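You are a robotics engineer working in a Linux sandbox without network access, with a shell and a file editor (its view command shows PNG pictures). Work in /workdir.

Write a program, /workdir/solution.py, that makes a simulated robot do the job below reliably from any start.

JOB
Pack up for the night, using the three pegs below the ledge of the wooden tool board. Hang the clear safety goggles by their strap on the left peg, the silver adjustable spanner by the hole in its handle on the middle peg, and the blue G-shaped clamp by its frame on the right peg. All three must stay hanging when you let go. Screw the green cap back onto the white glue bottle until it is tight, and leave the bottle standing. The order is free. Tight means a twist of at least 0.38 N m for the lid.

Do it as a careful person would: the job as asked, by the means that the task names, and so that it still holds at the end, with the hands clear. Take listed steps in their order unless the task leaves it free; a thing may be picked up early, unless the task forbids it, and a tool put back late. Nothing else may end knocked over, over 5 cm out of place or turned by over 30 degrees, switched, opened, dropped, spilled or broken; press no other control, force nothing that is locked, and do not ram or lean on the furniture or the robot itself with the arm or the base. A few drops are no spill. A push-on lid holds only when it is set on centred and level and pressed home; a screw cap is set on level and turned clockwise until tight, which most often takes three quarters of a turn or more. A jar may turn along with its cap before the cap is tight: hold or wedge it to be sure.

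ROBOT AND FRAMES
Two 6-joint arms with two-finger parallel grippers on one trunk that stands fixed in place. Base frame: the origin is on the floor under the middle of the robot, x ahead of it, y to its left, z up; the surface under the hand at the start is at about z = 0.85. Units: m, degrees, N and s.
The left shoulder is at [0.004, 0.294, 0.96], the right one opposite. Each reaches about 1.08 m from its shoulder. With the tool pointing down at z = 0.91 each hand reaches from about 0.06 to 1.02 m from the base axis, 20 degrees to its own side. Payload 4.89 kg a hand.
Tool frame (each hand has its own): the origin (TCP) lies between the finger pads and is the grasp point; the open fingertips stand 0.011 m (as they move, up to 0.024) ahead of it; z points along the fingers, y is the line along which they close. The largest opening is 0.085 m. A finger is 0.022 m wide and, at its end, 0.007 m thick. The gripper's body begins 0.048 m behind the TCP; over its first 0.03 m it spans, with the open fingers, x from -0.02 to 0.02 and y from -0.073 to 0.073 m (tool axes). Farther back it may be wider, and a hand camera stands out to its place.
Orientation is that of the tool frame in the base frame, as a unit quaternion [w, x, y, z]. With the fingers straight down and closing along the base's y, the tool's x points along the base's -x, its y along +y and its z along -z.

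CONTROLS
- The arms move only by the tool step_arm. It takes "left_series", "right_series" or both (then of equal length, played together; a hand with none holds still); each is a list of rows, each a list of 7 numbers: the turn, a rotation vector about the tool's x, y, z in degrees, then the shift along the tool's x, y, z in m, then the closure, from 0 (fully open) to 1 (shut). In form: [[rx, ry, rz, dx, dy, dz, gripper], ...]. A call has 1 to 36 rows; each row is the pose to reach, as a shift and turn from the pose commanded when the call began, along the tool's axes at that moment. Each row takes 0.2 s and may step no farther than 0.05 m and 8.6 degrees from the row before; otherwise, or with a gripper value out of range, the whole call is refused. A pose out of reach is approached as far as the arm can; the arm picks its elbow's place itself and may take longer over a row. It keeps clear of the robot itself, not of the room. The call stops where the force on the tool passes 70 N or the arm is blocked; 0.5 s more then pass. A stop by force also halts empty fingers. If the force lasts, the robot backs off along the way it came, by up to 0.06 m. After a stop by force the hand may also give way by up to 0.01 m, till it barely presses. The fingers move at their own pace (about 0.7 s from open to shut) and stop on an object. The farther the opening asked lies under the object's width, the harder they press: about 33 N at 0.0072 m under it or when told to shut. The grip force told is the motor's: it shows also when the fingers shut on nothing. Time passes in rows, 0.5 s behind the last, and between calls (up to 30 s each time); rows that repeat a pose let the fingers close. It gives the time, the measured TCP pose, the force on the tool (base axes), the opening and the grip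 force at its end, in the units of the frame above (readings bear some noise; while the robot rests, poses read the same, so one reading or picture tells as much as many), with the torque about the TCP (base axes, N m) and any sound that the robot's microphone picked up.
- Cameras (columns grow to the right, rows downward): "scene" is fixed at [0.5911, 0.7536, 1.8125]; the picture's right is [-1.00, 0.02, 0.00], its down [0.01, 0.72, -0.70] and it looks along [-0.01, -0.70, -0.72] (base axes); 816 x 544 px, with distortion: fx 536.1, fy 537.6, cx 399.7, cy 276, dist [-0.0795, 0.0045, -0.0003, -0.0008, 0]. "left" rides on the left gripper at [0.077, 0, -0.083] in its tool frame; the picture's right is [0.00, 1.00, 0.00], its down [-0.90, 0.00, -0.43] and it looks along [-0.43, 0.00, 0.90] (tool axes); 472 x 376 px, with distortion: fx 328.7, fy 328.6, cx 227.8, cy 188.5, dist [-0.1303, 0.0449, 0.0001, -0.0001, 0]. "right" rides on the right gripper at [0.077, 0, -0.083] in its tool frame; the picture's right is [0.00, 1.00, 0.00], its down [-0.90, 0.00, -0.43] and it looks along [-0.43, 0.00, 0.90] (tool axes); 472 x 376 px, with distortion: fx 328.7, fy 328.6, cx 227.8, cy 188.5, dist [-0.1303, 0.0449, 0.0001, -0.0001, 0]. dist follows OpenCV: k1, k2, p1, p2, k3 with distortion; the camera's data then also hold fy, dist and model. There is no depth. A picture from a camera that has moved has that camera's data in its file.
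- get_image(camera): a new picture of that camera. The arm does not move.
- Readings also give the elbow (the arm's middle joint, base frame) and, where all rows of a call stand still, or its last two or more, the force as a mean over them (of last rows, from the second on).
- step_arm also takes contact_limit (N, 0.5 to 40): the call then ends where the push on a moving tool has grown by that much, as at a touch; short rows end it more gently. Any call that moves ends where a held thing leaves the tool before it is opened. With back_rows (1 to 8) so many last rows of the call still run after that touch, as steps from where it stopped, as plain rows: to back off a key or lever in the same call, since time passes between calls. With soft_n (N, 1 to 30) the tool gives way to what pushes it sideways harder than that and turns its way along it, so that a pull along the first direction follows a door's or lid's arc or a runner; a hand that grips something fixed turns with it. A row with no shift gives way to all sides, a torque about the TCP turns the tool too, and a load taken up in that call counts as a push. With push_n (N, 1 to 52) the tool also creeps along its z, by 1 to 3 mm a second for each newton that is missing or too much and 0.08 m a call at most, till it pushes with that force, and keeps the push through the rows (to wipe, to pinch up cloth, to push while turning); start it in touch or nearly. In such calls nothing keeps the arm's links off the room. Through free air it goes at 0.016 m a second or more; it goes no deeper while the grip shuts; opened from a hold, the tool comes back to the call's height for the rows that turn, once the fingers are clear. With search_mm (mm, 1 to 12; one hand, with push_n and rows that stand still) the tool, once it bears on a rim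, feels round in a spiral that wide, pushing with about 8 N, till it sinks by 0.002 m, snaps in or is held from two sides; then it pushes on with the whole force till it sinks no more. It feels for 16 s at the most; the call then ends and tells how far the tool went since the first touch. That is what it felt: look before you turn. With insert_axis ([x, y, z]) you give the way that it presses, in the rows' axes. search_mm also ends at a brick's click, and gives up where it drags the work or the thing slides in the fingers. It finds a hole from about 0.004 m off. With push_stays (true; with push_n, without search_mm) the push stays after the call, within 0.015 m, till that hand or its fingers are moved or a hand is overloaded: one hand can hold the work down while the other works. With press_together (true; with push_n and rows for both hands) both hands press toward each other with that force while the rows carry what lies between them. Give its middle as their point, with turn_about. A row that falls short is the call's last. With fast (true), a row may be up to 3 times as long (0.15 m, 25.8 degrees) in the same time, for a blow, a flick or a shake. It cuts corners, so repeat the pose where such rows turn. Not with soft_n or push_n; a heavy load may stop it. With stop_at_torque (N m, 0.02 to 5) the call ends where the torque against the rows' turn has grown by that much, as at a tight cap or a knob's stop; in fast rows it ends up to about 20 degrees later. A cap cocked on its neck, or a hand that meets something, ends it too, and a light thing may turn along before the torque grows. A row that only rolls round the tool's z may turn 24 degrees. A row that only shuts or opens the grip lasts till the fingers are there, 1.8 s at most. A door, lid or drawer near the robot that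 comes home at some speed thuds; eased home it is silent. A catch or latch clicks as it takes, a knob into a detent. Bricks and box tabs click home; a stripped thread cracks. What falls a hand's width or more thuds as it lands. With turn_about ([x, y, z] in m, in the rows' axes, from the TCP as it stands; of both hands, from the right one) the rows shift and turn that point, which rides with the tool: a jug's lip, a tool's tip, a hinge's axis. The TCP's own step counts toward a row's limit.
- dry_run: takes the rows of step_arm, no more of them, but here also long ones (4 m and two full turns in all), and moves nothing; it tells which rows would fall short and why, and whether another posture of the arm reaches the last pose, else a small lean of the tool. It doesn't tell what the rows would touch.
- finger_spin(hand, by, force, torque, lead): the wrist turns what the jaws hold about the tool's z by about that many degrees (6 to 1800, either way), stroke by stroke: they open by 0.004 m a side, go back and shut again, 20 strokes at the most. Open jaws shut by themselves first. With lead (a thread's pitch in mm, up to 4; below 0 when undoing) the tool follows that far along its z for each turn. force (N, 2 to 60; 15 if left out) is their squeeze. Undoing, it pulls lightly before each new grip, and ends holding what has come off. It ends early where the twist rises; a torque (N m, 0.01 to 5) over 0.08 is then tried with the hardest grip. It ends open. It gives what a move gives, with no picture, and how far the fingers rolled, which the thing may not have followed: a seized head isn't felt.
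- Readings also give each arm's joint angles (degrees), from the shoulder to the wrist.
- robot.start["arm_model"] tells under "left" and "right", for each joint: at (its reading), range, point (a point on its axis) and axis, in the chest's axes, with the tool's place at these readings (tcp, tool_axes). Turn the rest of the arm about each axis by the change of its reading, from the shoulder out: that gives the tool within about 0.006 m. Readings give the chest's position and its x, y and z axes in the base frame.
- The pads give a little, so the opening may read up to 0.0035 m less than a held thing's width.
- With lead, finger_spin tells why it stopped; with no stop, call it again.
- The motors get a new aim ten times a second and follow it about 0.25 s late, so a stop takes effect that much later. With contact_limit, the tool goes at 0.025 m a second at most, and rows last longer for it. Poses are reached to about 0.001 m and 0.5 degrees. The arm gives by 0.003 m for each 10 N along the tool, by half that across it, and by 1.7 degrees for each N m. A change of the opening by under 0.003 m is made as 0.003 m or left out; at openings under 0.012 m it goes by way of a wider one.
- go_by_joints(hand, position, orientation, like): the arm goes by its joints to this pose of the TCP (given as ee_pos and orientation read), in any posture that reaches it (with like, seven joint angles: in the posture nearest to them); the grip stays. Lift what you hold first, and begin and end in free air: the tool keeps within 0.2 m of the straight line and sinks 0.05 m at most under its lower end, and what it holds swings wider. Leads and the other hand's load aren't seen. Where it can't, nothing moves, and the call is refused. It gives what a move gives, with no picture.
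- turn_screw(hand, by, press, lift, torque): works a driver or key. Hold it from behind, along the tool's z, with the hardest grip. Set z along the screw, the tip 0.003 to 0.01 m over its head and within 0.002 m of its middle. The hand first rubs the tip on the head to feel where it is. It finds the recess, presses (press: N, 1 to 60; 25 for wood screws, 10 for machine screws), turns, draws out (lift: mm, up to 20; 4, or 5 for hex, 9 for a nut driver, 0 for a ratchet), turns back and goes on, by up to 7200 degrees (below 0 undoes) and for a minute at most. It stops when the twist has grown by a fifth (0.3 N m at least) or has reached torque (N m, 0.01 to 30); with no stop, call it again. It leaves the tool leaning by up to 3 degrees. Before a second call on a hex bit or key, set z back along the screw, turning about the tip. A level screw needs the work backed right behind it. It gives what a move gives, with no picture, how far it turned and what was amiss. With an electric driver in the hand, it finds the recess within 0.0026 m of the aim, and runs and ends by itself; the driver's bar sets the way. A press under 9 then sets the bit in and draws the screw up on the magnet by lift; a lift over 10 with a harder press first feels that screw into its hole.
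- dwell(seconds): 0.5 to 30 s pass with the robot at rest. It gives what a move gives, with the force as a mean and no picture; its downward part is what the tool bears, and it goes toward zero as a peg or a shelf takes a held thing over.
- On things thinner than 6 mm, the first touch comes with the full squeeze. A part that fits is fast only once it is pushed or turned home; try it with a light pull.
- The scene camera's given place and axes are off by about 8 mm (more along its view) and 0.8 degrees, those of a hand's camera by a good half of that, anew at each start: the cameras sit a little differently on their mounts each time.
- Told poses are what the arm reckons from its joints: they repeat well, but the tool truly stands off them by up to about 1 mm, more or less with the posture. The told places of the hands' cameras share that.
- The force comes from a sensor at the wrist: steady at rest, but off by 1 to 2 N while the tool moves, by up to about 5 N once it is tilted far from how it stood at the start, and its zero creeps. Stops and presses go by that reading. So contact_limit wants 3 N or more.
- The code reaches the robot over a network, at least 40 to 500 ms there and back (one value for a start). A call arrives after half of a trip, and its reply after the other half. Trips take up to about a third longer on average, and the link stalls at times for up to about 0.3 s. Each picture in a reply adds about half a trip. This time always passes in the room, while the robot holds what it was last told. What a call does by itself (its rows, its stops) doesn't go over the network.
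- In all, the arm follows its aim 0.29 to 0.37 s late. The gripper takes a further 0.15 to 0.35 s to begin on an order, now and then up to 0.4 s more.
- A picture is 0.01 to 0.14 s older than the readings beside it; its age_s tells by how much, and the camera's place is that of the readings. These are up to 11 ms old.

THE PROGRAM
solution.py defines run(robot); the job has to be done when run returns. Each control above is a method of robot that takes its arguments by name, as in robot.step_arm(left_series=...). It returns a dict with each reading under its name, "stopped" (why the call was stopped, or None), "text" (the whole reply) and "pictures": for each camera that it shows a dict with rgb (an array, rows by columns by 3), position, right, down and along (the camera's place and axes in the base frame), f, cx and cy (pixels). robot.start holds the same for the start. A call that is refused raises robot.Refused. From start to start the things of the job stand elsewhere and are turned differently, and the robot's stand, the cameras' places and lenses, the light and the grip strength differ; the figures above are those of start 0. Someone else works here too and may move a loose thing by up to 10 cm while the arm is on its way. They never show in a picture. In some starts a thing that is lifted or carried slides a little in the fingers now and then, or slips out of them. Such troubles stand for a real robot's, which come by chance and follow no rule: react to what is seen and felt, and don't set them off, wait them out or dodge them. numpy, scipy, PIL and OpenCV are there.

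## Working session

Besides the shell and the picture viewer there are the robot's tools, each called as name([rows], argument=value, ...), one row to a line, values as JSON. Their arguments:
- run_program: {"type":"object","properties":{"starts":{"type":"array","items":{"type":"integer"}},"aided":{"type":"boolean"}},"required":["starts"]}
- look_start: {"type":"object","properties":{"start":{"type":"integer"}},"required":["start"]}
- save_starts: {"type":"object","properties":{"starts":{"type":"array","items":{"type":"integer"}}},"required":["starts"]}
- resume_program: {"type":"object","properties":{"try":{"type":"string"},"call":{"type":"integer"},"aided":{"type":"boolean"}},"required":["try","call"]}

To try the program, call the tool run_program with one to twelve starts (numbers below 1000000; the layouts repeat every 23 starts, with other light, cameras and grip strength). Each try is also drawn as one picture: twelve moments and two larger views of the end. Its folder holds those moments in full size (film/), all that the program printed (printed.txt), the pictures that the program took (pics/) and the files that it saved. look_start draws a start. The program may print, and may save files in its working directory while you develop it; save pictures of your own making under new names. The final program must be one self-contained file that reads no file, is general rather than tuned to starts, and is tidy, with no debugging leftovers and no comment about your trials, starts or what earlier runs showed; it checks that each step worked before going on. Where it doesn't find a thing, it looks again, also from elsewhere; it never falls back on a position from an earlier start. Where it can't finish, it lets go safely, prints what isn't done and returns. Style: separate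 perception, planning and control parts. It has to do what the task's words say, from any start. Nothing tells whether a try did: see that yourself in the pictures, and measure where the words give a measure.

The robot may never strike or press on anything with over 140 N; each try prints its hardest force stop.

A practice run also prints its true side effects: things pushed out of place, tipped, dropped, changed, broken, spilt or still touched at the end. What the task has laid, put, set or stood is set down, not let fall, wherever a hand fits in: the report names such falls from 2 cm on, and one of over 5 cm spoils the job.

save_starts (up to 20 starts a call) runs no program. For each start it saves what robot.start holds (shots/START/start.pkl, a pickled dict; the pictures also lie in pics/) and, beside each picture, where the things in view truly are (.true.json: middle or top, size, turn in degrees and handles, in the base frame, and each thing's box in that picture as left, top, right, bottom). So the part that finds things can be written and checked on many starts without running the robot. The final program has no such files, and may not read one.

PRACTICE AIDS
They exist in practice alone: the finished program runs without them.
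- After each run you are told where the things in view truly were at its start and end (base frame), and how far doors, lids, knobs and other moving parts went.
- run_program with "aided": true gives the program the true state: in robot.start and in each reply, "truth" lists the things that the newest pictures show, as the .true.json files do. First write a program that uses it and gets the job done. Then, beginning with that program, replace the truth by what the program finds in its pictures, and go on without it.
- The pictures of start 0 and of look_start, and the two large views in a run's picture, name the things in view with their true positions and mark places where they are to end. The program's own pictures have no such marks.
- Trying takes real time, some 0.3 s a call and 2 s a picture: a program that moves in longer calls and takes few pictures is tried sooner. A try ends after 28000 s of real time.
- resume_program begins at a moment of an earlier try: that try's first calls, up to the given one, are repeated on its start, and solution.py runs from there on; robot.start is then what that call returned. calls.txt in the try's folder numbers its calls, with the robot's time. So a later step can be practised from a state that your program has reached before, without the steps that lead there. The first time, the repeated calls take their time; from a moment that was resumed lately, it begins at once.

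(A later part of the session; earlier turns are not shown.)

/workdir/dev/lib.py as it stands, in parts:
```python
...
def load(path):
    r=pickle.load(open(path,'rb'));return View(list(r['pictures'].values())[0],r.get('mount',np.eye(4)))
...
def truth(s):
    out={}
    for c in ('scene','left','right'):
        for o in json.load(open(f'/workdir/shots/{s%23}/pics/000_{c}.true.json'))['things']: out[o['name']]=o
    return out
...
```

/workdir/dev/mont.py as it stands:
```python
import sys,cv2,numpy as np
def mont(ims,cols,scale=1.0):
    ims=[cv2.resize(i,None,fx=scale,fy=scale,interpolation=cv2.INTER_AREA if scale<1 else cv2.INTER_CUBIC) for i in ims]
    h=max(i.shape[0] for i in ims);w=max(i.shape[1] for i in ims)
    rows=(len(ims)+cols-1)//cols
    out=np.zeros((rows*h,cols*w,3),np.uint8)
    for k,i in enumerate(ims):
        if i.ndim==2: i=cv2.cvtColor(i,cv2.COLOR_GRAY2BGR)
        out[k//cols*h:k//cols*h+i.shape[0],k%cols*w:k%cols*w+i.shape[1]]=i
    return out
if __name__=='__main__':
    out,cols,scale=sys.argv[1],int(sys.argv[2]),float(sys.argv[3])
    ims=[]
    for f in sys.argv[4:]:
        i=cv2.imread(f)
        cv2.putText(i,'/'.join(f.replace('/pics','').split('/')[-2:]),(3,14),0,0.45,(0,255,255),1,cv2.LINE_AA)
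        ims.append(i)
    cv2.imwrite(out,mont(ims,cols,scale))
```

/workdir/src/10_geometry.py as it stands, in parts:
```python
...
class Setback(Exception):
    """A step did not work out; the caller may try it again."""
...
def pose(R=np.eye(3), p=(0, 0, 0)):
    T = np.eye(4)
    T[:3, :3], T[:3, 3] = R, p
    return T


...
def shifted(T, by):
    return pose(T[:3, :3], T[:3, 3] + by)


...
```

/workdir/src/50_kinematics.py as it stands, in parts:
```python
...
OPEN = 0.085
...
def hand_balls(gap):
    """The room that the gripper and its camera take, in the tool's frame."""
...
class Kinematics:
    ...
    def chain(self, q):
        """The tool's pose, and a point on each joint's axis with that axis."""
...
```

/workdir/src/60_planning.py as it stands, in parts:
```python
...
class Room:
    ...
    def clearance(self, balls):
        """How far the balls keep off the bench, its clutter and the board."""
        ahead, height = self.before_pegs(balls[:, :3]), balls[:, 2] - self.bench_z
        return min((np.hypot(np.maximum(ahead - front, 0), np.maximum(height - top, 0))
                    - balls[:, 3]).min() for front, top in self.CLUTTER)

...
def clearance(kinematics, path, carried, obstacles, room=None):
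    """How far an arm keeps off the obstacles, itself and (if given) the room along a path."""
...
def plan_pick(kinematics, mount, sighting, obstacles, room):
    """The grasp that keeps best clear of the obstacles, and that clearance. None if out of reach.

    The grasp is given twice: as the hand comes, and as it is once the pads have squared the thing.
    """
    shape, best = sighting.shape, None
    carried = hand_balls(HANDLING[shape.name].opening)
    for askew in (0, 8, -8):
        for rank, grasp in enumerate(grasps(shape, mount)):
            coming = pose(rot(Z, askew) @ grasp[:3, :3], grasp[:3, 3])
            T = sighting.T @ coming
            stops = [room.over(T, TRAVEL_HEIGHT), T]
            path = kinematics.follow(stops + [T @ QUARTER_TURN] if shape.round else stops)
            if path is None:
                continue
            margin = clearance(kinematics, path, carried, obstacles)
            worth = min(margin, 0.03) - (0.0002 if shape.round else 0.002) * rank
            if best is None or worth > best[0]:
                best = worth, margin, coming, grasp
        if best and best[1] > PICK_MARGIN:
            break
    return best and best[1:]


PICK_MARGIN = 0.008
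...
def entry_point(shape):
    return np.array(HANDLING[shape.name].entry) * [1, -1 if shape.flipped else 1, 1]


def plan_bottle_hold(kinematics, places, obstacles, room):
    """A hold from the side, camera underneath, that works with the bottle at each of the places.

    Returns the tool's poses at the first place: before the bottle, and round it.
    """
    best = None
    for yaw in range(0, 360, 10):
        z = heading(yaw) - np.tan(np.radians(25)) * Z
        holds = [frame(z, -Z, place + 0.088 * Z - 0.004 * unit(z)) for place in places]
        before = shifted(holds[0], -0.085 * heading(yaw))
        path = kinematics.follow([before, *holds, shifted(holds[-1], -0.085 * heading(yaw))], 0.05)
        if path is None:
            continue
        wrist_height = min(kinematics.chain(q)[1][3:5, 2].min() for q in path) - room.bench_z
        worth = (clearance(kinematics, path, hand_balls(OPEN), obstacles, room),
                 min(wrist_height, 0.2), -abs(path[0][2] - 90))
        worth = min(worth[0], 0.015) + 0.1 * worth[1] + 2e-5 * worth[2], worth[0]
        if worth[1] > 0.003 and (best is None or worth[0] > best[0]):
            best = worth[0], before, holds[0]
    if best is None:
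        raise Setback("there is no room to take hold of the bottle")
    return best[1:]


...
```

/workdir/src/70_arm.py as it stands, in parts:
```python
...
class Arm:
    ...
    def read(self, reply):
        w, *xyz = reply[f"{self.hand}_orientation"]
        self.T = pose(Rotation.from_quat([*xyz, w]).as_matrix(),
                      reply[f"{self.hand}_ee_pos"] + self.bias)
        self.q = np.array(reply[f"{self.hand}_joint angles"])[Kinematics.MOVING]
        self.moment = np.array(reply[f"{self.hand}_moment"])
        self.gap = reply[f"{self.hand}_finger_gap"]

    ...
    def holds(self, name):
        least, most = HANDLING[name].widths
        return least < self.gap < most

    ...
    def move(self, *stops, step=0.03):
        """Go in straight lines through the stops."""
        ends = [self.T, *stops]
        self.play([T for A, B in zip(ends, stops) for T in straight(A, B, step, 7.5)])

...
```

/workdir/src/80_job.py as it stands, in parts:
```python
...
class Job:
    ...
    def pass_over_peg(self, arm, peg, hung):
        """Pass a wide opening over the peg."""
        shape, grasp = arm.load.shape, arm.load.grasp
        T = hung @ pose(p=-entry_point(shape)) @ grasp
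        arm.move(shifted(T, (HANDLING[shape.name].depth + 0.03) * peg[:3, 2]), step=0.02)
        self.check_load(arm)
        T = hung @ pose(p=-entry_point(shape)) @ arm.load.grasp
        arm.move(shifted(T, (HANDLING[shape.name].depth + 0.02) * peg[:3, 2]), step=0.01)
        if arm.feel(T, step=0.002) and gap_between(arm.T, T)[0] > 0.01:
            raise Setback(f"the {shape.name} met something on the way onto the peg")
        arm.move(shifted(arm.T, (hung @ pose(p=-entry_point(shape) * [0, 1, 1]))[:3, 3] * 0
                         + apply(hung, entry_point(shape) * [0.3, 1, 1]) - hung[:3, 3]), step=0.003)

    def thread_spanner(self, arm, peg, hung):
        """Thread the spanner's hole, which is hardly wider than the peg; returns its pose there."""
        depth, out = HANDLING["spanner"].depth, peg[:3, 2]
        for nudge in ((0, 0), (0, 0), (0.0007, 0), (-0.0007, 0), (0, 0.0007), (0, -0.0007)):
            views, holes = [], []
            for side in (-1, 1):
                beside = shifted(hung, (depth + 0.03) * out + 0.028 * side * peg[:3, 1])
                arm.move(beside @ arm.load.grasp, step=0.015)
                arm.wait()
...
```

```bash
        yaw = 180 + q[5] - last
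        found = []
        for turn in (180, 0):
            self.travel(arm, frame(-Z, heading(yaw - turn), above))
            seen = measure_on_bench([arm.look()], bottle)
            self.robot.note("neck", seen.score, T=seen.T)  # DEV
            if seen.score < LEAST_OUTLINE:
                raise Setback("the bottle's neck is not to be seen")
            found.append(apply(seen.T, [0, 0, NECK_HEIGHT]))
        return np.mean(found, 0)

    def seat_cap(self, arm, neck):
        """Set the cap down over the neck, till it rests on the thread."""
        on_rim = frame(-Z, arm.T[:3, 0], neck + arm.load.grasp[2, 3] * Z)
        arm.move(shifted(on_rim, 0.006 * Z), step=0.015)
        arm.move(shifted(on_rim, 0.005 * Z))
        touched = arm.feel(shifted(on_rim, -0.016 * Z), force=5.0)
        self.robot.note("seat", touched, arm.T[:3, 3] - on_rim[:3, 3])  # DEV
        if touched and arm.T[2, 3] > on_rim[2, 3] - 0.006:
            arm.play([arm.T] * 2, push_n=8, search_mm=5)
            self.robot.note("searched", arm.T[:3, 3] - on_rim[:3, 3])  # DEV
        if not touched or arm.T[2, 3] > on_rim[2, 3] - 0.006:
            raise Setback("the cap would not go over the neck")

    def turn_cap(self, arm, degrees, step, **options):
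        """Turn the cap clockwise; returns how far it went, and whether the twist stopped it."""
        before = arm.q[5]
        count = int(np.ceil(abs(degrees) / step))
        stopped = arm.play([arm.T @ pose(rot(Z, degrees * (i + 1) / count)) for i in range(count)],
                           **options)
        return arm.q[5] - before, stopped is not None

    def regrip_cap(self, arm, back):
        load = arm.load
        arm.release(0.042)
        self.turn_cap(arm, -back, 20)
        arm.take(load)

    def screw_cap(self):
        """Screw the cap onto the bottle, which the other hand holds, till it is tight."""
        arm = self.right
        if not arm.load:
            self.pick_up("cap", [arm])
        if not self.left.load:
            self.grip_bottle()
        neck = self.find_neck(arm)
        arm.wait()
        idle = arm.moment[2]
        self.seat_cap(arm, neck)
        turned, stiff = 0, False
        while not stiff:
            if turned > 1500:
                raise Setback("the cap turns without getting tight")
            room_left = arm.kinematics.limits[5, 1] - arm.q[5]
            if room_left < 30:
                self.regrip_cap(arm, 270)
                continue
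            went, stiff = self.turn_cap(arm, min(room_left - 3, 150), 8, push_n=6, stop_at_torque=0.2)
            turned += went
            self.robot.note("turned", turned, stiff, arm.T[:3, 3] - neck)  # DEV
        if arm.kinematics.limits[5, 1] - arm.q[5] < 45:
            self.regrip_cap(arm, 90)
        twist = 0
        for _ in range(14):
            self.turn_cap(arm, 3, 3)
            twist = max(twist, arm.moment[2] - idle)
            self.robot.note("twist", arm.moment[2] - idle)  # DEV
            if twist > TWIST_AIMED_AT:
                break
        if twist < TIGHT:
            raise Setback("the cap does not get tight")
        self.turn_cap(arm, -2, 2)
        arm.release(0.05)
        self.withdraw(arm)
        self.let_go_of_bottle()

    # ---- the whole --------------------------------------------------------------------

    def recover(self):
        """After a setback: forget a load that is gone, and bring the hands into free air."""
        for arm in self.arms[::-1]:
            if arm.load and not arm.holds(arm.load.shape.name):
                lost, arm.load = arm.load, None
                self.room.things[lost.shape.name] = Sighting(lost.shape, lost.source)
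            if not arm.load:
                arm.grip(max(arm.gap + 0.015, 0.04))
            if arm.load and arm.load.shape is BOTTLE:
                self.let_go_of_bottle()
            self.withdraw(arm)

    def attempt(self, step, *arguments):
        """Try a step till it works; returns None then, or else what stands in its way."""
        for _ in range(ATTEMPTS):
            try:
                return step(*arguments)
            except (Setback, self.left.robot.Refused) as setback:
                reason = str(setback)
                self.robot.note("SETBACK", reason, loud=True)  # DEV
                self.recover()
        for arm in self.arms:
            if arm.load:
                self.put_back(arm)
        return reason


def run(robot):
    robot = Recorder(robot)  # DEV
    job = Job(robot)
    job.survey()
    undone = []
    for name in ("goggles", "spanner", "clamp"):
        reason = job.attempt(job.hang, name)
        if reason:
            undone.append(f"the {name} is not hung: {reason}")
    reason = job.attempt(job.screw_cap)
    if reason:
        undone.append(f"the cap is not screwed on: {reason}")
    for arm in job.arms:
        job.park(arm)
    print("Not done: " + "; ".join(undone) if undone else "Done.")
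E
cat > dev/recorder.py <<'E'


import pickle, time
np.set_printoptions(precision=4, suppress=True, linewidth=250)
class Recorder:
    NAMES = ("safety goggles", "adjustable spanner", "g clamp", "glue bottle", "lid")
    def __init__(s, robot):
        s.r = robot; s.start = robot.start; s.Refused = robot.Refused; s.n = 0; s.k = 0; s.t = 0; s.f = open("log.txt", "w"); s.known = {}; s.poses = []; s.t0 = time.time()
        s.see(robot.start)
    def see(s, r):
        s.t = r.get("time_s", s.t)
        for o in r.get("truth") or []:
            if o["name"] in s.NAMES and not (o["name"] == "lid" and o["centre"][0] > 0.85 and o["centre"][2] > 1.0):
                v = np.r_[np.array(o["centre"]) * 1000, o["yaw"], o["tilt"]]
                if o["name"] not in s.known or np.abs(v - s.known[o["name"]]).max() > 2.5:
                    s.known[o["name"]] = v; s.note("   truth", o["name"], v)
    def __getattr__(s, name):
        def call(**kw):
            r = getattr(s.r, name)(**kw); s.n += 1; s.see(r)
            if name == "get_image": s.pic = r
            if r.get("stopped") and "changed by as much" not in r["stopped"]: s.note("   stopped", r["stopped"][:150])
            for k in r:
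                if "sound" in k or "heard" in k: s.note("   sound", r[k])
            return r
        return call
    def keep(s, view, arm):
        s.k += 1
        p = dict(s.pic["pictures"][arm.hand]); p["png"] = cv2.imencode(".png", p.pop("rgb"))[1]
        pickle.dump(dict(picture=p, mount=arm.mount, hand=arm.hand, truth=s.pic.get("truth"), gap=arm.gap), open(f"v{s.k:03d}.pkl", "wb"))
    def note(s, *a, T=None, loud=False):
        line = f"c{s.n} t{s.t:.0f} v{s.k} " + " ".join(f"{x:.4f}" if isinstance(x, float) else str(x).replace("array", "").replace("\n", "") for x in a)
        if T is not None:
            line += f" @{T[:3, 3]} {np.degrees(np.arctan2(T[1, 0], T[0, 0])):.1f}"
            s.poses.append((s.k, a[0], a[1], T)); pickle.dump(s.poses, open("poses.pkl", "wb"))
        print(line, file=s.f, flush=True)
        if loud: print(line[:150])
E
cat > dev/build.sh <<'E'
#!/bin/bash
cd /workdir
if [ "$1" = final ]; then cat src/*.py | grep -v '# DEV$' > solution.py; else cat src/*.py dev/recorder.py > solution.py; fi
python -m py_compile solution.py
E
chmod +x dev/build.sh; dev/build.sh
cat > dev/t.py <<'E'
exec(open('/workdir/dev/lib.py').read())
st=pickle.load(open('shots/0/start.pkl','rb'));K={h:Kinematics(st,h) for h in HANDS}
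for h,sg in zip(HANDS,(1,-1)):
    a,b=survey_poses(sg,0.85);print([None if (q:=K[h].reach(T)) is None else int(q[5]) for T in a+b])
for s in range(23):
    t=truth(s);t0=time.time();m=t['middle peg']['centre'] if 'centre' in t['middle peg'] else t['middle peg']['top']
    dx,dy=m[0]-1.01,m[1]
    room=Room(0.85,[peg_frame([0.971+dx,dy+y,1.2275],X) for y in (0.25,0,-0.25)])
    for n in SHAPES:
        room.things[n]=Sighting(SHAPES[n],pose(p=[0.33+dx,-0.2+dy,0.85]) if n=='cap' else true_pose(t,n))
    out=[]
    for n in ('goggles','spanner','clamp','cap'):
        for h in ({'goggles':['left'],'clamp':['right'],'cap':['right'],'spanner':HANDS}[n]):
            p=plan_pick(K[h],np.eye(4),room.things[n],room.balls([n]),room)
            if p is None: out.append(f'{n[:2]}{h[0]} None');continue
            txt=f'{n[:2]}{h[0]} {p[0]*1000:.0f}'+('' if np.allclose(p[1],p[2]) else '*')
            if n!='cap':
                g=plan_hang(K[h],room.pegs[HANDLING[n].peg],SHAPES[n],p[2])
                txt+=' X' if g is None else ' r%d,y%d,e%d'%(*np.degrees(rotvec((inverse(room.pegs[HANDLING[n].peg])@g)[:3,:3]))[[2,0]].round(),K[h].reach(g@p[2])[2])
            out.append(txt)
        if n=='goggles':
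            try: b,hd=plan_bottle_hold(K['left'],[room.things['bottle'].T[:3,3]],room.balls(['bottle','goggles']),room);out.append(str(K['left'].reach(hd).round().astype(int)))
            except Setback: out.append('nohold')
        del room.things[n]
    print(s,' | '.join(out),'%.0fs'%(time.time()-t0))
E
python dev/t.py
```

```text
[5, 13, 8, 143, 83, 39, -1, -82, -131]
[5, 13, 8, 130, 62, 6, -17, -105, -152]
0 gol 200 r0,y0,e58 | [ 68  57  52  92 154 108] | spl 79 r-8,y0,e42 | spr 79 r12,y0,e15 | clr 16 r-9,y0,e52 | car 41 1s
1 gol 91 r0,y0,e58 | [ 63  49  70 111 155  98] | spl 116 r-8,y0,e42 | spr 58 r12,y0,e15 | clr 143 r-9,y0,e52 | car 54 2s
2 gol 146 r0,y0,e56 | [ 70  31  98 109 153 112] | spl 12* r-8,y0,e31 | spr 12* r8,y0,e31 | clr 122 r-9,y0,e57 | car 8* 2s
3 gol 145 r0,y0,e41 | [ 62  31 103 130 155  95] | spl -11* r-8,y0,e18 | spr -11* X | clr 124 r-9,y0,e34 | car -2 3sTraceback (most recent call last):
  File "/workdir/dev/t.py", line 6, in <module>
    t=truth(s);t0=time.time();m=t['middle peg']['centre'] if 'centre' in t['middle peg'] else t['middle peg']['top']
                                                                         ~^^^^^^^^^^^^^^
KeyError: 'middle peg'
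```

```bash
cd /workdir; python - <<'E'
f=open('/workdir/src/60_planning.py').read()
old=f[f.index("        wrist_height = min(kinematics"):f.index("    if best is None:\n        raise Setback(\"there is no room to take hold")]
new='''        margin = clearance(kinematics, path, hand_balls(OPEN), obstacles, room)
        wrist = kinematics.chain(path[0])[1][3:5].mean(0)
        # Best is a wrist that keeps high over the bench, on the side away from the other arm's base.
        worth = (min(margin, 0.015) + 0.1 * min(wrist[2] - room.bench_z, 0.2)
                 - 0.015 * (path[0][4] > 90) - 4e-5 * abs(path[0][2] - 90))
        if margin > 0.003 and (best is None or worth > best[0]):
            best = worth, before, holds[0]
'''
f=f.replace(old,new);open('/workdir/src/60_planning.py','w').write(f)
f=open('/workdir/dev/t.py').read()
f=f.replace("m=t['middle peg']['centre'] if 'centre' in t['middle peg'] else t['middle peg']['top']","m=[np.array(t[n+' peg'].get('top',t[n+' peg'].get('centre')))-[0,y,0] for n,y in (('left',.25),('middle',0),('right',-.25)) if n+' peg' in t][0]")
open('/workdir/dev/t.py','w').write(f)
E
python dev/t.py
```

```text
[5, 13, 8, 143, 83, 39, -1, -82, -131]
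[5, 13, 8, 130, 62, 6, -17, -105, -152]
0 gol 200 r0,y0,e58 | [ 36  43  91 165  29 -56] | spl 79 r-8,y0,e42 | spr 79 r12,y0,e15 | clr 16 r-9,y0,e52 | car 41 1s
1 gol 91 r0,y0,e58 | [ 29  39 102 177  31 -50] | spl 116 r-8,y0,e42 | spr 58 r12,y0,e15 | clr 143 r-9,y0,e52 | car 54 1s
2 gol 146 r0,y0,e56 | [  26   25  102   86   34 -136] | spl 12* r-8,y0,e31 | spr 12* r8,y0,e31 | clr 122 r-9,y0,e57 | car 8* 2s
3 gol 145 r0,y0,e41 | [  19   26  102   90   32 -132] | spl -11* r-8,y0,e18 | spr -11* X | clr 124 r-9,y0,e34 | car -2 3sTraceback (most recent call last):
  File "/workdir/dev/t.py", line 6, in <module>
    t=truth(s);t0=time.time();m=[np.array(t[n+' peg'].get('top',t[n+' peg'].get('centre')))-[0,y,0] for n,y in (('left',.25),('middle',0),('right',-.25)) if n+' peg' in t][0]
                                ~~~~~~~~~~~~~~~~~~~~~~~~~~~~~~~~~~~~~~~~~~~~~~~~~~~~~~~~~~~~~~~~~~~~~~~~~~~~~~~~~~~~~~~~~~~~~~~~~~~~~~~~~~~~~~~~~~~~~~~~~~~~~~~~~~~~~~~~~~~^^^
IndexError: list index out of range
```

```bash
cd /workdir; cat >> dev/lib.py <<'E'
def room_shift(s):
    st=pickle.load(open(f'/workdir/shots/{s%23}/start.pkl','rb'));t=truth(s)
    for n,y in (('left',.25),('middle',0),('right',-.25)):
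        if n+' peg' in t:
            m=t[n+' peg'].get('top',t[n+' peg'].get('centre'));return round(m[0]-1.01,2),round(m[1]-y,2)
    if 'lid' in t and t['lid']['centre'][2]<0.87: return round(t['lid']['centre'][0]-0.33,2),round(t['lid']['centre'][1]+0.2,2)
    return {4:(0,0)}.get(s%23,(0,0))
E
python - <<'E'
import re
f=open('/workdir/dev/t.py').read()
f=re.sub(r";m=\[np.*\n.*dx,dy=.*\n",";dx,dy=room_shift(s)\n",f).replace("print(s,","print(s,dx,dy,")
open('/workdir/dev/plan_test.py','w').write(f)
E
python dev/plan_test.py | tail -19
```

```text
4 0 0 gol 157 r0,y0,e56 | [  23   22  105   83   36 -141] | spl -0* r-8,y0,e31 | spr -0* r8,y0,e31 | clr 113 r-9,y0,e57 | car 42 1s
5 0.0 0.0 gol 137 r0,y0,e56 | [ 29  40 101 176  31 -50] | spl 69 r-8,y0,e31 | spr 68 r8,y0,e31 | clr 117 r-9,y0,e57 | car 44 1s
6 0.0 0.0 gol 86 r0,y0,e56 | [ 29  40 101 176  31 -50] | spl 61 r-8,y0,e31 | spr 61 r8,y0,e31 | clr 76 r-9,y0,e57 | car 44 1s
7 -0.05 0.0 gol 113 r0,y0,e69 | [ 30  30 115 165  27 -68] | spl 57 r-8,y0,e49 | spr 57 r8,y0,e49 | clr 49 r-9,y0,e70 | car 5* 2s
8 0.0 -0.05 gol 162 r0,y0,e52 | [  33   29   97   95   30 -126] | spl 56 r-12,y0,e15 | spr 36 r8,y0,e42 | clr 109 r-9,y0,e60 | car -13* 2s
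9 0.0 -0.05 gol 195 r0,y0,e52 | [ 32  44  83 130  25 -86] | spl 115 r-12,y0,e15 | spr 83* r8,y0,e42 | clr 119 r-9,y0,e60 | car 44 1s
10 -0.05 0.0 gol 113 r0,y0,e69 | [ 32  37 107 183  33 -47] | spl 77 r-8,y0,e49 | spr 77 r8,y0,e49 | clr 58 r-9,y0,e70 | car 44 1s
11 0.0 0.0 gol 75 r0,y0,e56 | [ 31  33 101 136  25 -89] | spl 114 r-8,y0,e31 | spr 42 r8,y0,e31 | clr 67 r-9,y0,e57 | car -19* 2s
12 0.0 0.05 gol 177 r0,y0,e58 | [ 29  39 102 176  31 -50] | spl 147 r-8,y0,e42 | spr 59 r12,y0,e15 | clr 76 r-9,y0,e52 | car 29 1s
13 0.0 -0.05 gol 185 r0,y0,e52 | [  27   28   95   74   41 -147] | spl 9 r-12,y0,e15 | spr 9 r8,y0,e42 | clr 119 r-9,y0,e60 | car 40 1s
14 0.0 0.05 gol 103 r0,y0,e58 | [  20   23  105   80   39 -144] | spl -7* r-8,y0,e42 | spr -7* r12,y0,e15 | clr 184* r-9,y0,e52 | car 24 1s
15 0 0 gol 169 r0,y0,e56 | [ 31  36 103 161  27 -66] | spl 95 r-8,y0,e31 | spr 83 r8,y0,e31 | clr 97 r-9,y0,e57 | car 5* 2s
16 0.05 -0.05 gol 155 r0,y0,e33 | [ 31  47  87 171  32 -48] | spl 60 X | spr 60 r8,y0,e18 | clr 102 r-9,y0,e45 | car 44 3s
17 0.05 0.05 gol 136 r0,y0,e41 | [ 13  28 112 146  25 -84] | spl 23 r-8,y0,e18 | spr 23 X | clr 71 r-9,y0,e34 | car 70 3s
18 0.0 -0.05 gol 97 r0,y0,e52 | [ 34  40  97 165  29 -59] | spl 64 r-12,y0,e15 | spr 64 r8,y0,e42 | clr 98 r-9,y0,e60 | car 2* 2s
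19 0 0 gol 151 r0,y0,e56 | [ 20  30 115 166  27 -67] | spl 106 r-8,y0,e31 | spr 70 r8,y0,e31 | clr 28 r-9,y0,e57 | car 59 1s
20 0.05 0.05 gol 133 r0,y0,e41 | [ 18  30 106 132  25 -94] | spl 49 r-8,y0,e18 | spr 49 X | clr 104 r-9,y0,e34 | car 30 3s
21 0.0 0.0 gol 174 r0,y0,e56 | [ 30  32 104 137  25 -89] | spl 117 r-8,y0,e31 | spr 49 r8,y0,e31 | clr 53 r-9,y0,e57 | car -29* 2s
22 0 0 gol 69 r0,y0,e56 | [  36   26  100   85   34 -137] | spl 38 r-8,y0,e31 | spr 38 r8,y0,e31 | clr 44 r-9,y0,e57 | car -0* 3s
```

```bash
cd /workdir; python - <<'E'
f=open('/workdir/src/60_planning.py').read()
f=f.replace("        if best and best[1] > PICK_MARGIN:\n            break\n    return best and best[1:]","        if best:\n            return best[1:]\n    return None")
open('/workdir/src/60_planning.py','w').write(f)
f=open('/workdir/src/80_job.py').read()
a=f.index("        arm.move(shifted(arm.T, (hung @ pose(p=-entry_point(shape) * [0, 1, 1]))");b=f.index("    def thread_spanner")
f=f[:a]+"        arm.move(shifted(arm.T, hung[:3, :3] @ (entry_point(shape) * [0.6, 1, 1])), step=0.004)\n\n"+f[b:]
open('/workdir/src/80_job.py','w').write(f)
E
dev/build.sh
```

```text
(no output)
```

run_program(starts=[0], aided=true)

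```text
start 0: the program ran to its end; ended at 591 s after 297 calls; force stops 0; side effects: none; picture: runs/013_start0/film.png
truly, at the start (base frame, m): g clamp middle [0.372, -0.392, 0.863], turned -3.0 degrees; right peg top [1.01, -0.2, 1.229], turned -90.0 degrees; adjustable spanner middle [0.34, -0.013, 0.858], turned -9.0 degrees; middle peg top [1.01, 0.05, 1.229], turned -90.0 degrees; safety goggles middle [0.344, 0.216, 0.887], turned -92.0 degrees; left peg top [1.01, 0.3, 1.229], turned -90.0 degrees; glue bottle middle [0.439, -0.282, 0.934], turned -25.0 degrees; lid middle [0.33, -0.15, 0.858], turned -90.0 degrees
truly, at the end (base frame, m): g clamp middle [1.005, -0.205, 1.154], turned -98.0 degrees; right peg top [1.01, -0.2, 1.229], turned -90.0 degrees; adjustable spanner middle [0.34, -0.013, 0.858], turned -9.0 degrees; middle peg top [1.01, 0.05, 1.229], turned -90.0 degrees; safety goggles middle [1.004, 0.298, 1.151], turned -83.0 degrees; left peg top [1.01, 0.3, 1.229], turned -90.0 degrees; glue bottle middle [0.438, -0.282, 0.934], turned -26.0 degrees; lid middle [0.438, -0.282, 1.014], turned 83.0 degrees; right dowel middle [0.62, 0.36, 0.898], slid to 0.0 (shut 0.0, open 0.014); left dowel middle [0.62, 0.5, 0.898], slid to 0.0 (shut 0.0, open 0.014); oak rail middle [0.57, -0.4, 0.865], turned -97.0 degrees; dowelled rail middle [0.62, 0.43, 0.87], turned -90.0 degrees; glue brush middle [0.67, -0.38, 0.857], turned -90.0 degrees; wood shaving middle [0.54, -0.6, 0.852], turned -128.0 degrees
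truly, parts that move: right dowel slides from 0 (shut) to 14 (open) mm: 0 at the start, 0 to 0 on the way, 0 at the end; left dowel slides from 0 (shut) to 14 (open) mm: 0 at the start, 0 to 0 on the way, 0 at the end
c92 t206 v33 SETBACK the bottle's neck is not to be seen
c115 t241 v42 SETBACK the bottle's neck is not to be seen
c138 t275 v51 SETBACK the bottle's neck is not to be seen
c161 t309 v60 SETBACK the bottle's neck is not to be seen
c184 t342 v69 SETBACK the bottle's neck is not to be seen
c207 t377 v78 SETBACK the bottle's neck is not to be seen
Not done: the spanner is not hung: the bottle's neck is not to be seen
```

```bash
cd /workdir; cat $(ls -d runs/* | tail -1)/log.txt | cut -c1-210
```

```text
c0 t0 v0    truth g clamp [ 372. -392.  863.   -3.    0.]
c0 t0 v0    truth adjustable spanner [340. -13. 858.  -9.   0.]
c0 t0 v0    truth safety goggles [344. 216. 887. -92.   1.]
c0 t0 v0    truth glue bottle [ 439. -282.  934.  -25.    0.]
c0 t0 v0    truth lid [ 330. -150.  858.  -90.    0.]
c21 t45 v9 mount left [0.0011 0.0018 0.0053] 0.8494
c41 t88 v18 mount right [-0.0021 -0.0039  0.0107] 0.8503
c41 t88 v18 pegs [([0.9714, 0.298 , 1.2272]), ([0.9701, 0.0484, 1.2281]), ([ 0.9688, -0.2005,  1.2283])]
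c41 t88 v18 search bottle 0.6618 False @[ 0.438  -0.281   0.8499] 0.0
c41 t88 v18 found bottle 0.7347 @[ 0.4387 -0.2818  0.8499] 0.0
c41 t88 v18 search cap 0.9195 False @[ 0.327  -0.152   0.8499] 0.0
c41 t88 v18 found cap 0.8351 @[ 0.3276 -0.151   0.8499] 0.0
c41 t88 v18 search goggles 0.5933 False @[0.414  0.223  0.8599] 5.0
c41 t88 v18 found goggles 0.6763 @[0.4156 0.2113 0.8599] -3.5
c41 t88 v18 search spanner 0.7644 False @[0.246  0.004  0.8549] 170.0
c41 t88 v18 found spanner 0.7703 @[0.2449 0.0012 0.8549] 171.0
c41 t88 v18 search clamp 0.7824 False @[ 0.441  -0.389   0.8599] -5.0
c41 t88 v18 found clamp 0.8998 @[ 0.4401 -0.3854  0.8599] -3.2
c41 t88 v18 plan goggles left 0.1983 True
c44 t113 v19 still goggles 0.9412 0.0008 @[0.4155 0.2088 0.8599] -5.2
c46 t116 v20 still goggles 0.9487 0.0004 @[0.4152 0.2091 0.8599] -5.1
c48 t119 v21 still goggles 0.8696 0.0031 @[0.4142 0.2135 0.8599] -3.6
c50 t125 v21 touch goggles True [-0.0002 -0.0002  0.0029]
c52 t128 v21 took goggles 0.0065
c53 t130 v21    truth safety goggles [339. 218. 905. -95.   9.]
c54 t133 v21    truth safety goggles [ 341.  219. 1185.  -95.    9.]
c54 t133 v21 hang goggles left [-0. -7.  0.] [ -3.6563  52.6377  58.8957 211.2001  91.7969 127.527 ]
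c55 t138 v21    truth safety goggles [ 814.  319. 1165.  -84.   99.]
c57 t139 v22 inhand goggles 1.0000 [-0.0007  0.0017  0.0087] [-0.0007 -1.4255  0.0341] 0.0043 @[0.8122 0.3182 1.2402] 178.2
c58 t142 v22    truth safety goggles [ 942.  300. 1177.  -83.   98.]
c59 t142 v23 inhand goggles 1.0000 [-0.0005  0.      0.0003] [ 0.026  -1.5546  0.0768] 0.0043 @[0.9389 0.2982 1.2519] -172.1
c60 t144 v23    truth safety goggles [ 951.  299. 1177.  -83.   97.]
c61 t151 v23    truth safety goggles [1004.  299. 1171.  -83.   96.]
c62 t153 v23    truth safety goggles [1004.  299. 1158.  -83.   96.]
c63 t156 v23    truth safety goggles [1004.  298. 1151.  -83.   96.]
c63 t156 v23 lowered goggles [ 0.0011  0.0001 -0.0331]
c70 t169 v24 hanging goggles 0.9608 [-0.0008  0.0002 -0.0206] @[0.9919 0.298  1.2247] -177.6
c77 t183 v27 search bottle 0.7414 False @[ 0.4377 -0.2828  0.8499] 0.0
c77 t183 v27 found bottle 1.0000 @[ 0.4382 -0.282   0.8499] 0.0
c84 t194 v30 search bottle 0.7400 False @[ 0.4372 -0.283   0.8499] 0.0
c84 t194 v30 found bottle 1.0000 @[ 0.4383 -0.282   0.8499] 0.0
c91 t204 v33 search bottle 0.7392 False @[ 0.4373 -0.283   0.8499] 0.0
c91 t204 v33 found bottle 1.0000 @[ 0.4382 -0.2823  0.8499] 0.0
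c92 t206 v33 SETBACK the bottle's neck is not to be seen
c100 t217 v36 search bottle 0.7422 False @[ 0.4372 -0.2833  0.8499] 0.0
c100 t217 v36 found bottle 1.0000 @[ 0.4382 -0.2822  0.8499] 0.0
c107 t228 v39 search bottle 0.7435 False @[ 0.4372 -0.2832  0.8499] 0.0
c107 t228 v39 found bottle 1.0000 @[ 0.4383 -0.2822  0.8499] 0.0
c114 t238 v42 search bottle 0.7388 False @[ 0.4373 -0.2832  0.8499] 0.0
c114 t238 v42 found bottle 1.0000 @[ 0.4384 -0.2822  0.8499] 0.0
c115 t241 v42 SETBACK the bottle's neck is not to be seen
c123 t252 v45 search bottle 0.7412 False @[ 0.4374 -0.2832  0.8499] 0.0
c123 t252 v45 found bottle 1.0000 @[ 0.4384 -0.2821  0.8499] 0.0
c130 t262 v48 search bottle 0.7501 False @[ 0.4374 -0.2831  0.8499] 0.0
c130 t262 v48 found bottle 1.0000 @[ 0.4381 -0.2823  0.8499] 0.0
c137 t272 v51 search bottle 0.7347 False @[ 0.4371 -0.2833  0.8499] 0.0
c137 t272 v51 found bottle 1.0000 @[ 0.4384 -0.2821  0.8499] 0.0
c138 t275 v51 SETBACK the bottle's neck is not to be seen
c146 t286 v54 search bottle 0.7532 False @[ 0.4374 -0.2831  0.8499] 0.0
c146 t286 v54 found bottle 1.0000 @[ 0.4383 -0.2822  0.8499] 0.0
c153 t296 v57 search bottle 0.7433 False @[ 0.4373 -0.2832  0.8499] 0.0
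c153 t296 v57 found bottle 1.0000 @[ 0.4383 -0.2822  0.8499] 0.0
c160 t306 v60 search bottle 0.7234 False @[ 0.4373 -0.2832  0.8499] 0.0
c160 t306 v60 found bottle 1.0000 @[ 0.4385 -0.2821  0.8499] 0.0
c161 t309 v60 SETBACK the bottle's neck is not to be seen
c169 t320 v63 search bottle 0.7528 False @[ 0.4375 -0.2831  0.8499] 0.0
c169 t320 v63 found bottle 1.0000 @[ 0.4383 -0.2822  0.8499] 0.0
c176 t330 v66 search bottle 0.7418 False @[ 0.4373 -0.2832  0.8499] 0.0
c176 t330 v66 found bottle 1.0000 @[ 0.4382 -0.2821  0.8499] 0.0
c183 t340 v69 search bottle 0.7551 False @[ 0.4372 -0.2831  0.8499] 0.0
c183 t340 v69 found bottle 1.0000 @[ 0.4382 -0.2822  0.8499] 0.0
c184 t342 v69 SETBACK the bottle's neck is not to be seen
c192 t353 v72 search bottle 0.7405 False @[ 0.4372 -0.2832  0.8499] 0.0
c192 t353 v72 found bottle 1.0000 @[ 0.4383 -0.2821  0.8499] 0.0
c199 t364 v75 search bottle 0.7464 False @[ 0.4373 -0.2831  0.8499] 0.0
c199 t364 v75 found bottle 1.0000 @[ 0.4383 -0.282   0.8499] 0.0
c206 t374 v78 search bottle 0.7589 False @[ 0.4373 -0.283   0.8499] 0.0
c206 t374 v78 found bottle 1.0000 @[ 0.4383 -0.2821  0.8499] 0.0
c207 t377 v78 SETBACK the bottle's neck is not to be seen
c211 t382 v79 still bottle 1.0000 0.0002 @[ 0.4381 -0.2819  0.8499] 0.0
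c211 t382 v79 plan clamp right 0.0160 True
c215 t391 v80 still clamp 0.9817 0.0012 @[ 0.4389 -0.3856  0.8599] -3.2
c217 t394 v81 still clamp 0.8660 0.0005 @[ 0.4391 -0.3857  0.8599] -3.1
c219 t397 v82 still clamp 0.9630 0.0001 @[ 0.4392 -0.3861  0.8599] -3.3
c221 t403 v82 touch clamp True [ 0.     -0.0003  0.0001]
c223 t407 v82 took clamp 0.0223
c224 t409 v82    truth g clamp [ 371. -393.  893.   -4.    1.]
c225 t412 v82    truth g clamp [ 370. -391. 1176.   -4.    1.]
c225 t412 v82 hang clamp right [ 0.2356 -2.9938 -8.9979] [  10.1823   55.3321   54.4608  197.7505  100.601  -170.6179]
c226 t419 v82    truth g clamp [ 697. -284. 1200.  152.   41.]
c227 t426 v82    truth g clamp [ 815. -199. 1166.  -78.   80.]
c228 t428 v82    truth g clamp [ 815. -180. 1170.  -70.   86.]
c230 t429 v83 inhand clamp 0.9556 [-0.0004 -0.0006 -0.0019] [ 0.0438  0.8221 -1.6259] 0.0223 @[ 0.8223 -0.1814  1.2393] -75.4
c231 t432 v83    truth g clamp [ 934. -196. 1183.  -72.   87.]
c232 t432 v84 inhand clamp 0.9556 [ 0.     -0.      0.0001] [ 0.0117 -0.2647 -0.0591] 0.0223 @[ 0.9399 -0.1969  1.2522] -79.4
c233 t434 v84    truth g clamp [ 944. -197. 1181.  -72.   87.]
c234 t441 v84    truth g clamp [1001. -197. 1177.  -72.   87.]
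c235 t443 v84    truth g clamp [1001. -201. 1163.  -71.   87.]
c236 t446 v84    truth g clamp [ 999. -200. 1154.  -71.   87.]
c236 t446 v84 lowered clamp [-0.0014 -0.0009 -0.0371]
c237 t448 v84    truth g clamp [1005. -204. 1154.  -98.   91.]
c243 t458 v85 hanging clamp 0.9375 [-0.0011  0.0003 -0.0367] @[ 1.0052 -0.2005  1.224 ] -100.4
c246 t468 v86 still bottle 1.0000 0.0001 @[ 0.4382 -0.2819  0.8499] 0.0
c246 t468 v86 plan cap right 0.0407 True
c250 t478 v87 still cap 1.0000 0.0009 @[ 0.327  -0.1504  0.8499] 0.0
c252 t481 v88 still cap 0.9444 0.0019 @[ 0.325  -0.1507  0.8499] 0.0
c254 t484 v89 still cap 0.8947 0.0029 @[ 0.3222 -0.1514  0.8499] 0.0
c256 t489 v89 touch cap True [0.0001 0.0002 0.0006]
c261 t500 v89    truth lid [ 324. -151.  858.  -90.    0.]
c261 t500 v89 took cap 0.0291
c262 t502 v89    truth lid [ 324. -151.  888.  -90.    0.]
c263 t505 v89    truth lid [ 323. -151. 1172.  -90.    0.]
c264 t507 v89    truth lid [ 441. -262. 1128.  -90.    0.]
c265 t507 v90 still bottle 1.0000 0.0013 @[ 0.4371 -0.2813  0.8499] 0.0
c265 t507 v90 hold [ 35.7495  43.3523  91.7128 165.2975  29.2745 -56.2523]
c268 t516 v91 still bottle 0.9722 0.0002 @[ 0.437  -0.2814  0.8499] 0.0
c271 t526 v91 took bottle 0.0592
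c272 t531 v91    truth lid [ 438. -282. 1076.  163.    0.]
c274 t532 v92 neck 1.0000 @[ 0.4373 -0.2819  0.8499] 0.0
c275 t538 v92    truth lid [ 439. -281. 1075.  -33.    1.]
c276 t540 v92    truth lid [ 438. -281. 1076.  -17.    0.]
c278 t542 v93 neck 1.0000 @[ 0.4349 -0.2822  0.8499] 0.0
c280 t545 v93    truth lid [ 438. -282. 1031.  -17.    0.]
c282 t551 v93    truth lid [ 438. -282. 1017.  -17.    0.]
c282 t551 v93 seat True [ 0.0001  0.0004 -0.0091]
c283 t556 v93    truth lid [ 438. -282. 1015. -167.    0.]
c283 t556 v93 turned 149.9000 False [ 0.0002 -0.      0.0143]
c284 t560 v93    truth lid [ 438. -282. 1014.   90.    0.]
c284 t560 v93    stopped stopped in row 15 (right hand): the torque grew by the amount asked; the commanded pose is now the measured one
c284 t560 v93 turned 253.1000 True [0.0002 0.0002 0.0133]
c285 t562 v93 twist 0.3700
c286 t563 v93    truth lid [ 437. -282. 1014.   85.    0.]
c286 t563 v93 twist 0.4700
c287 t564 v93    truth lid [ 437. -282. 1014.   82.    0.]
c287 t564 v93 twist 0.5700
```

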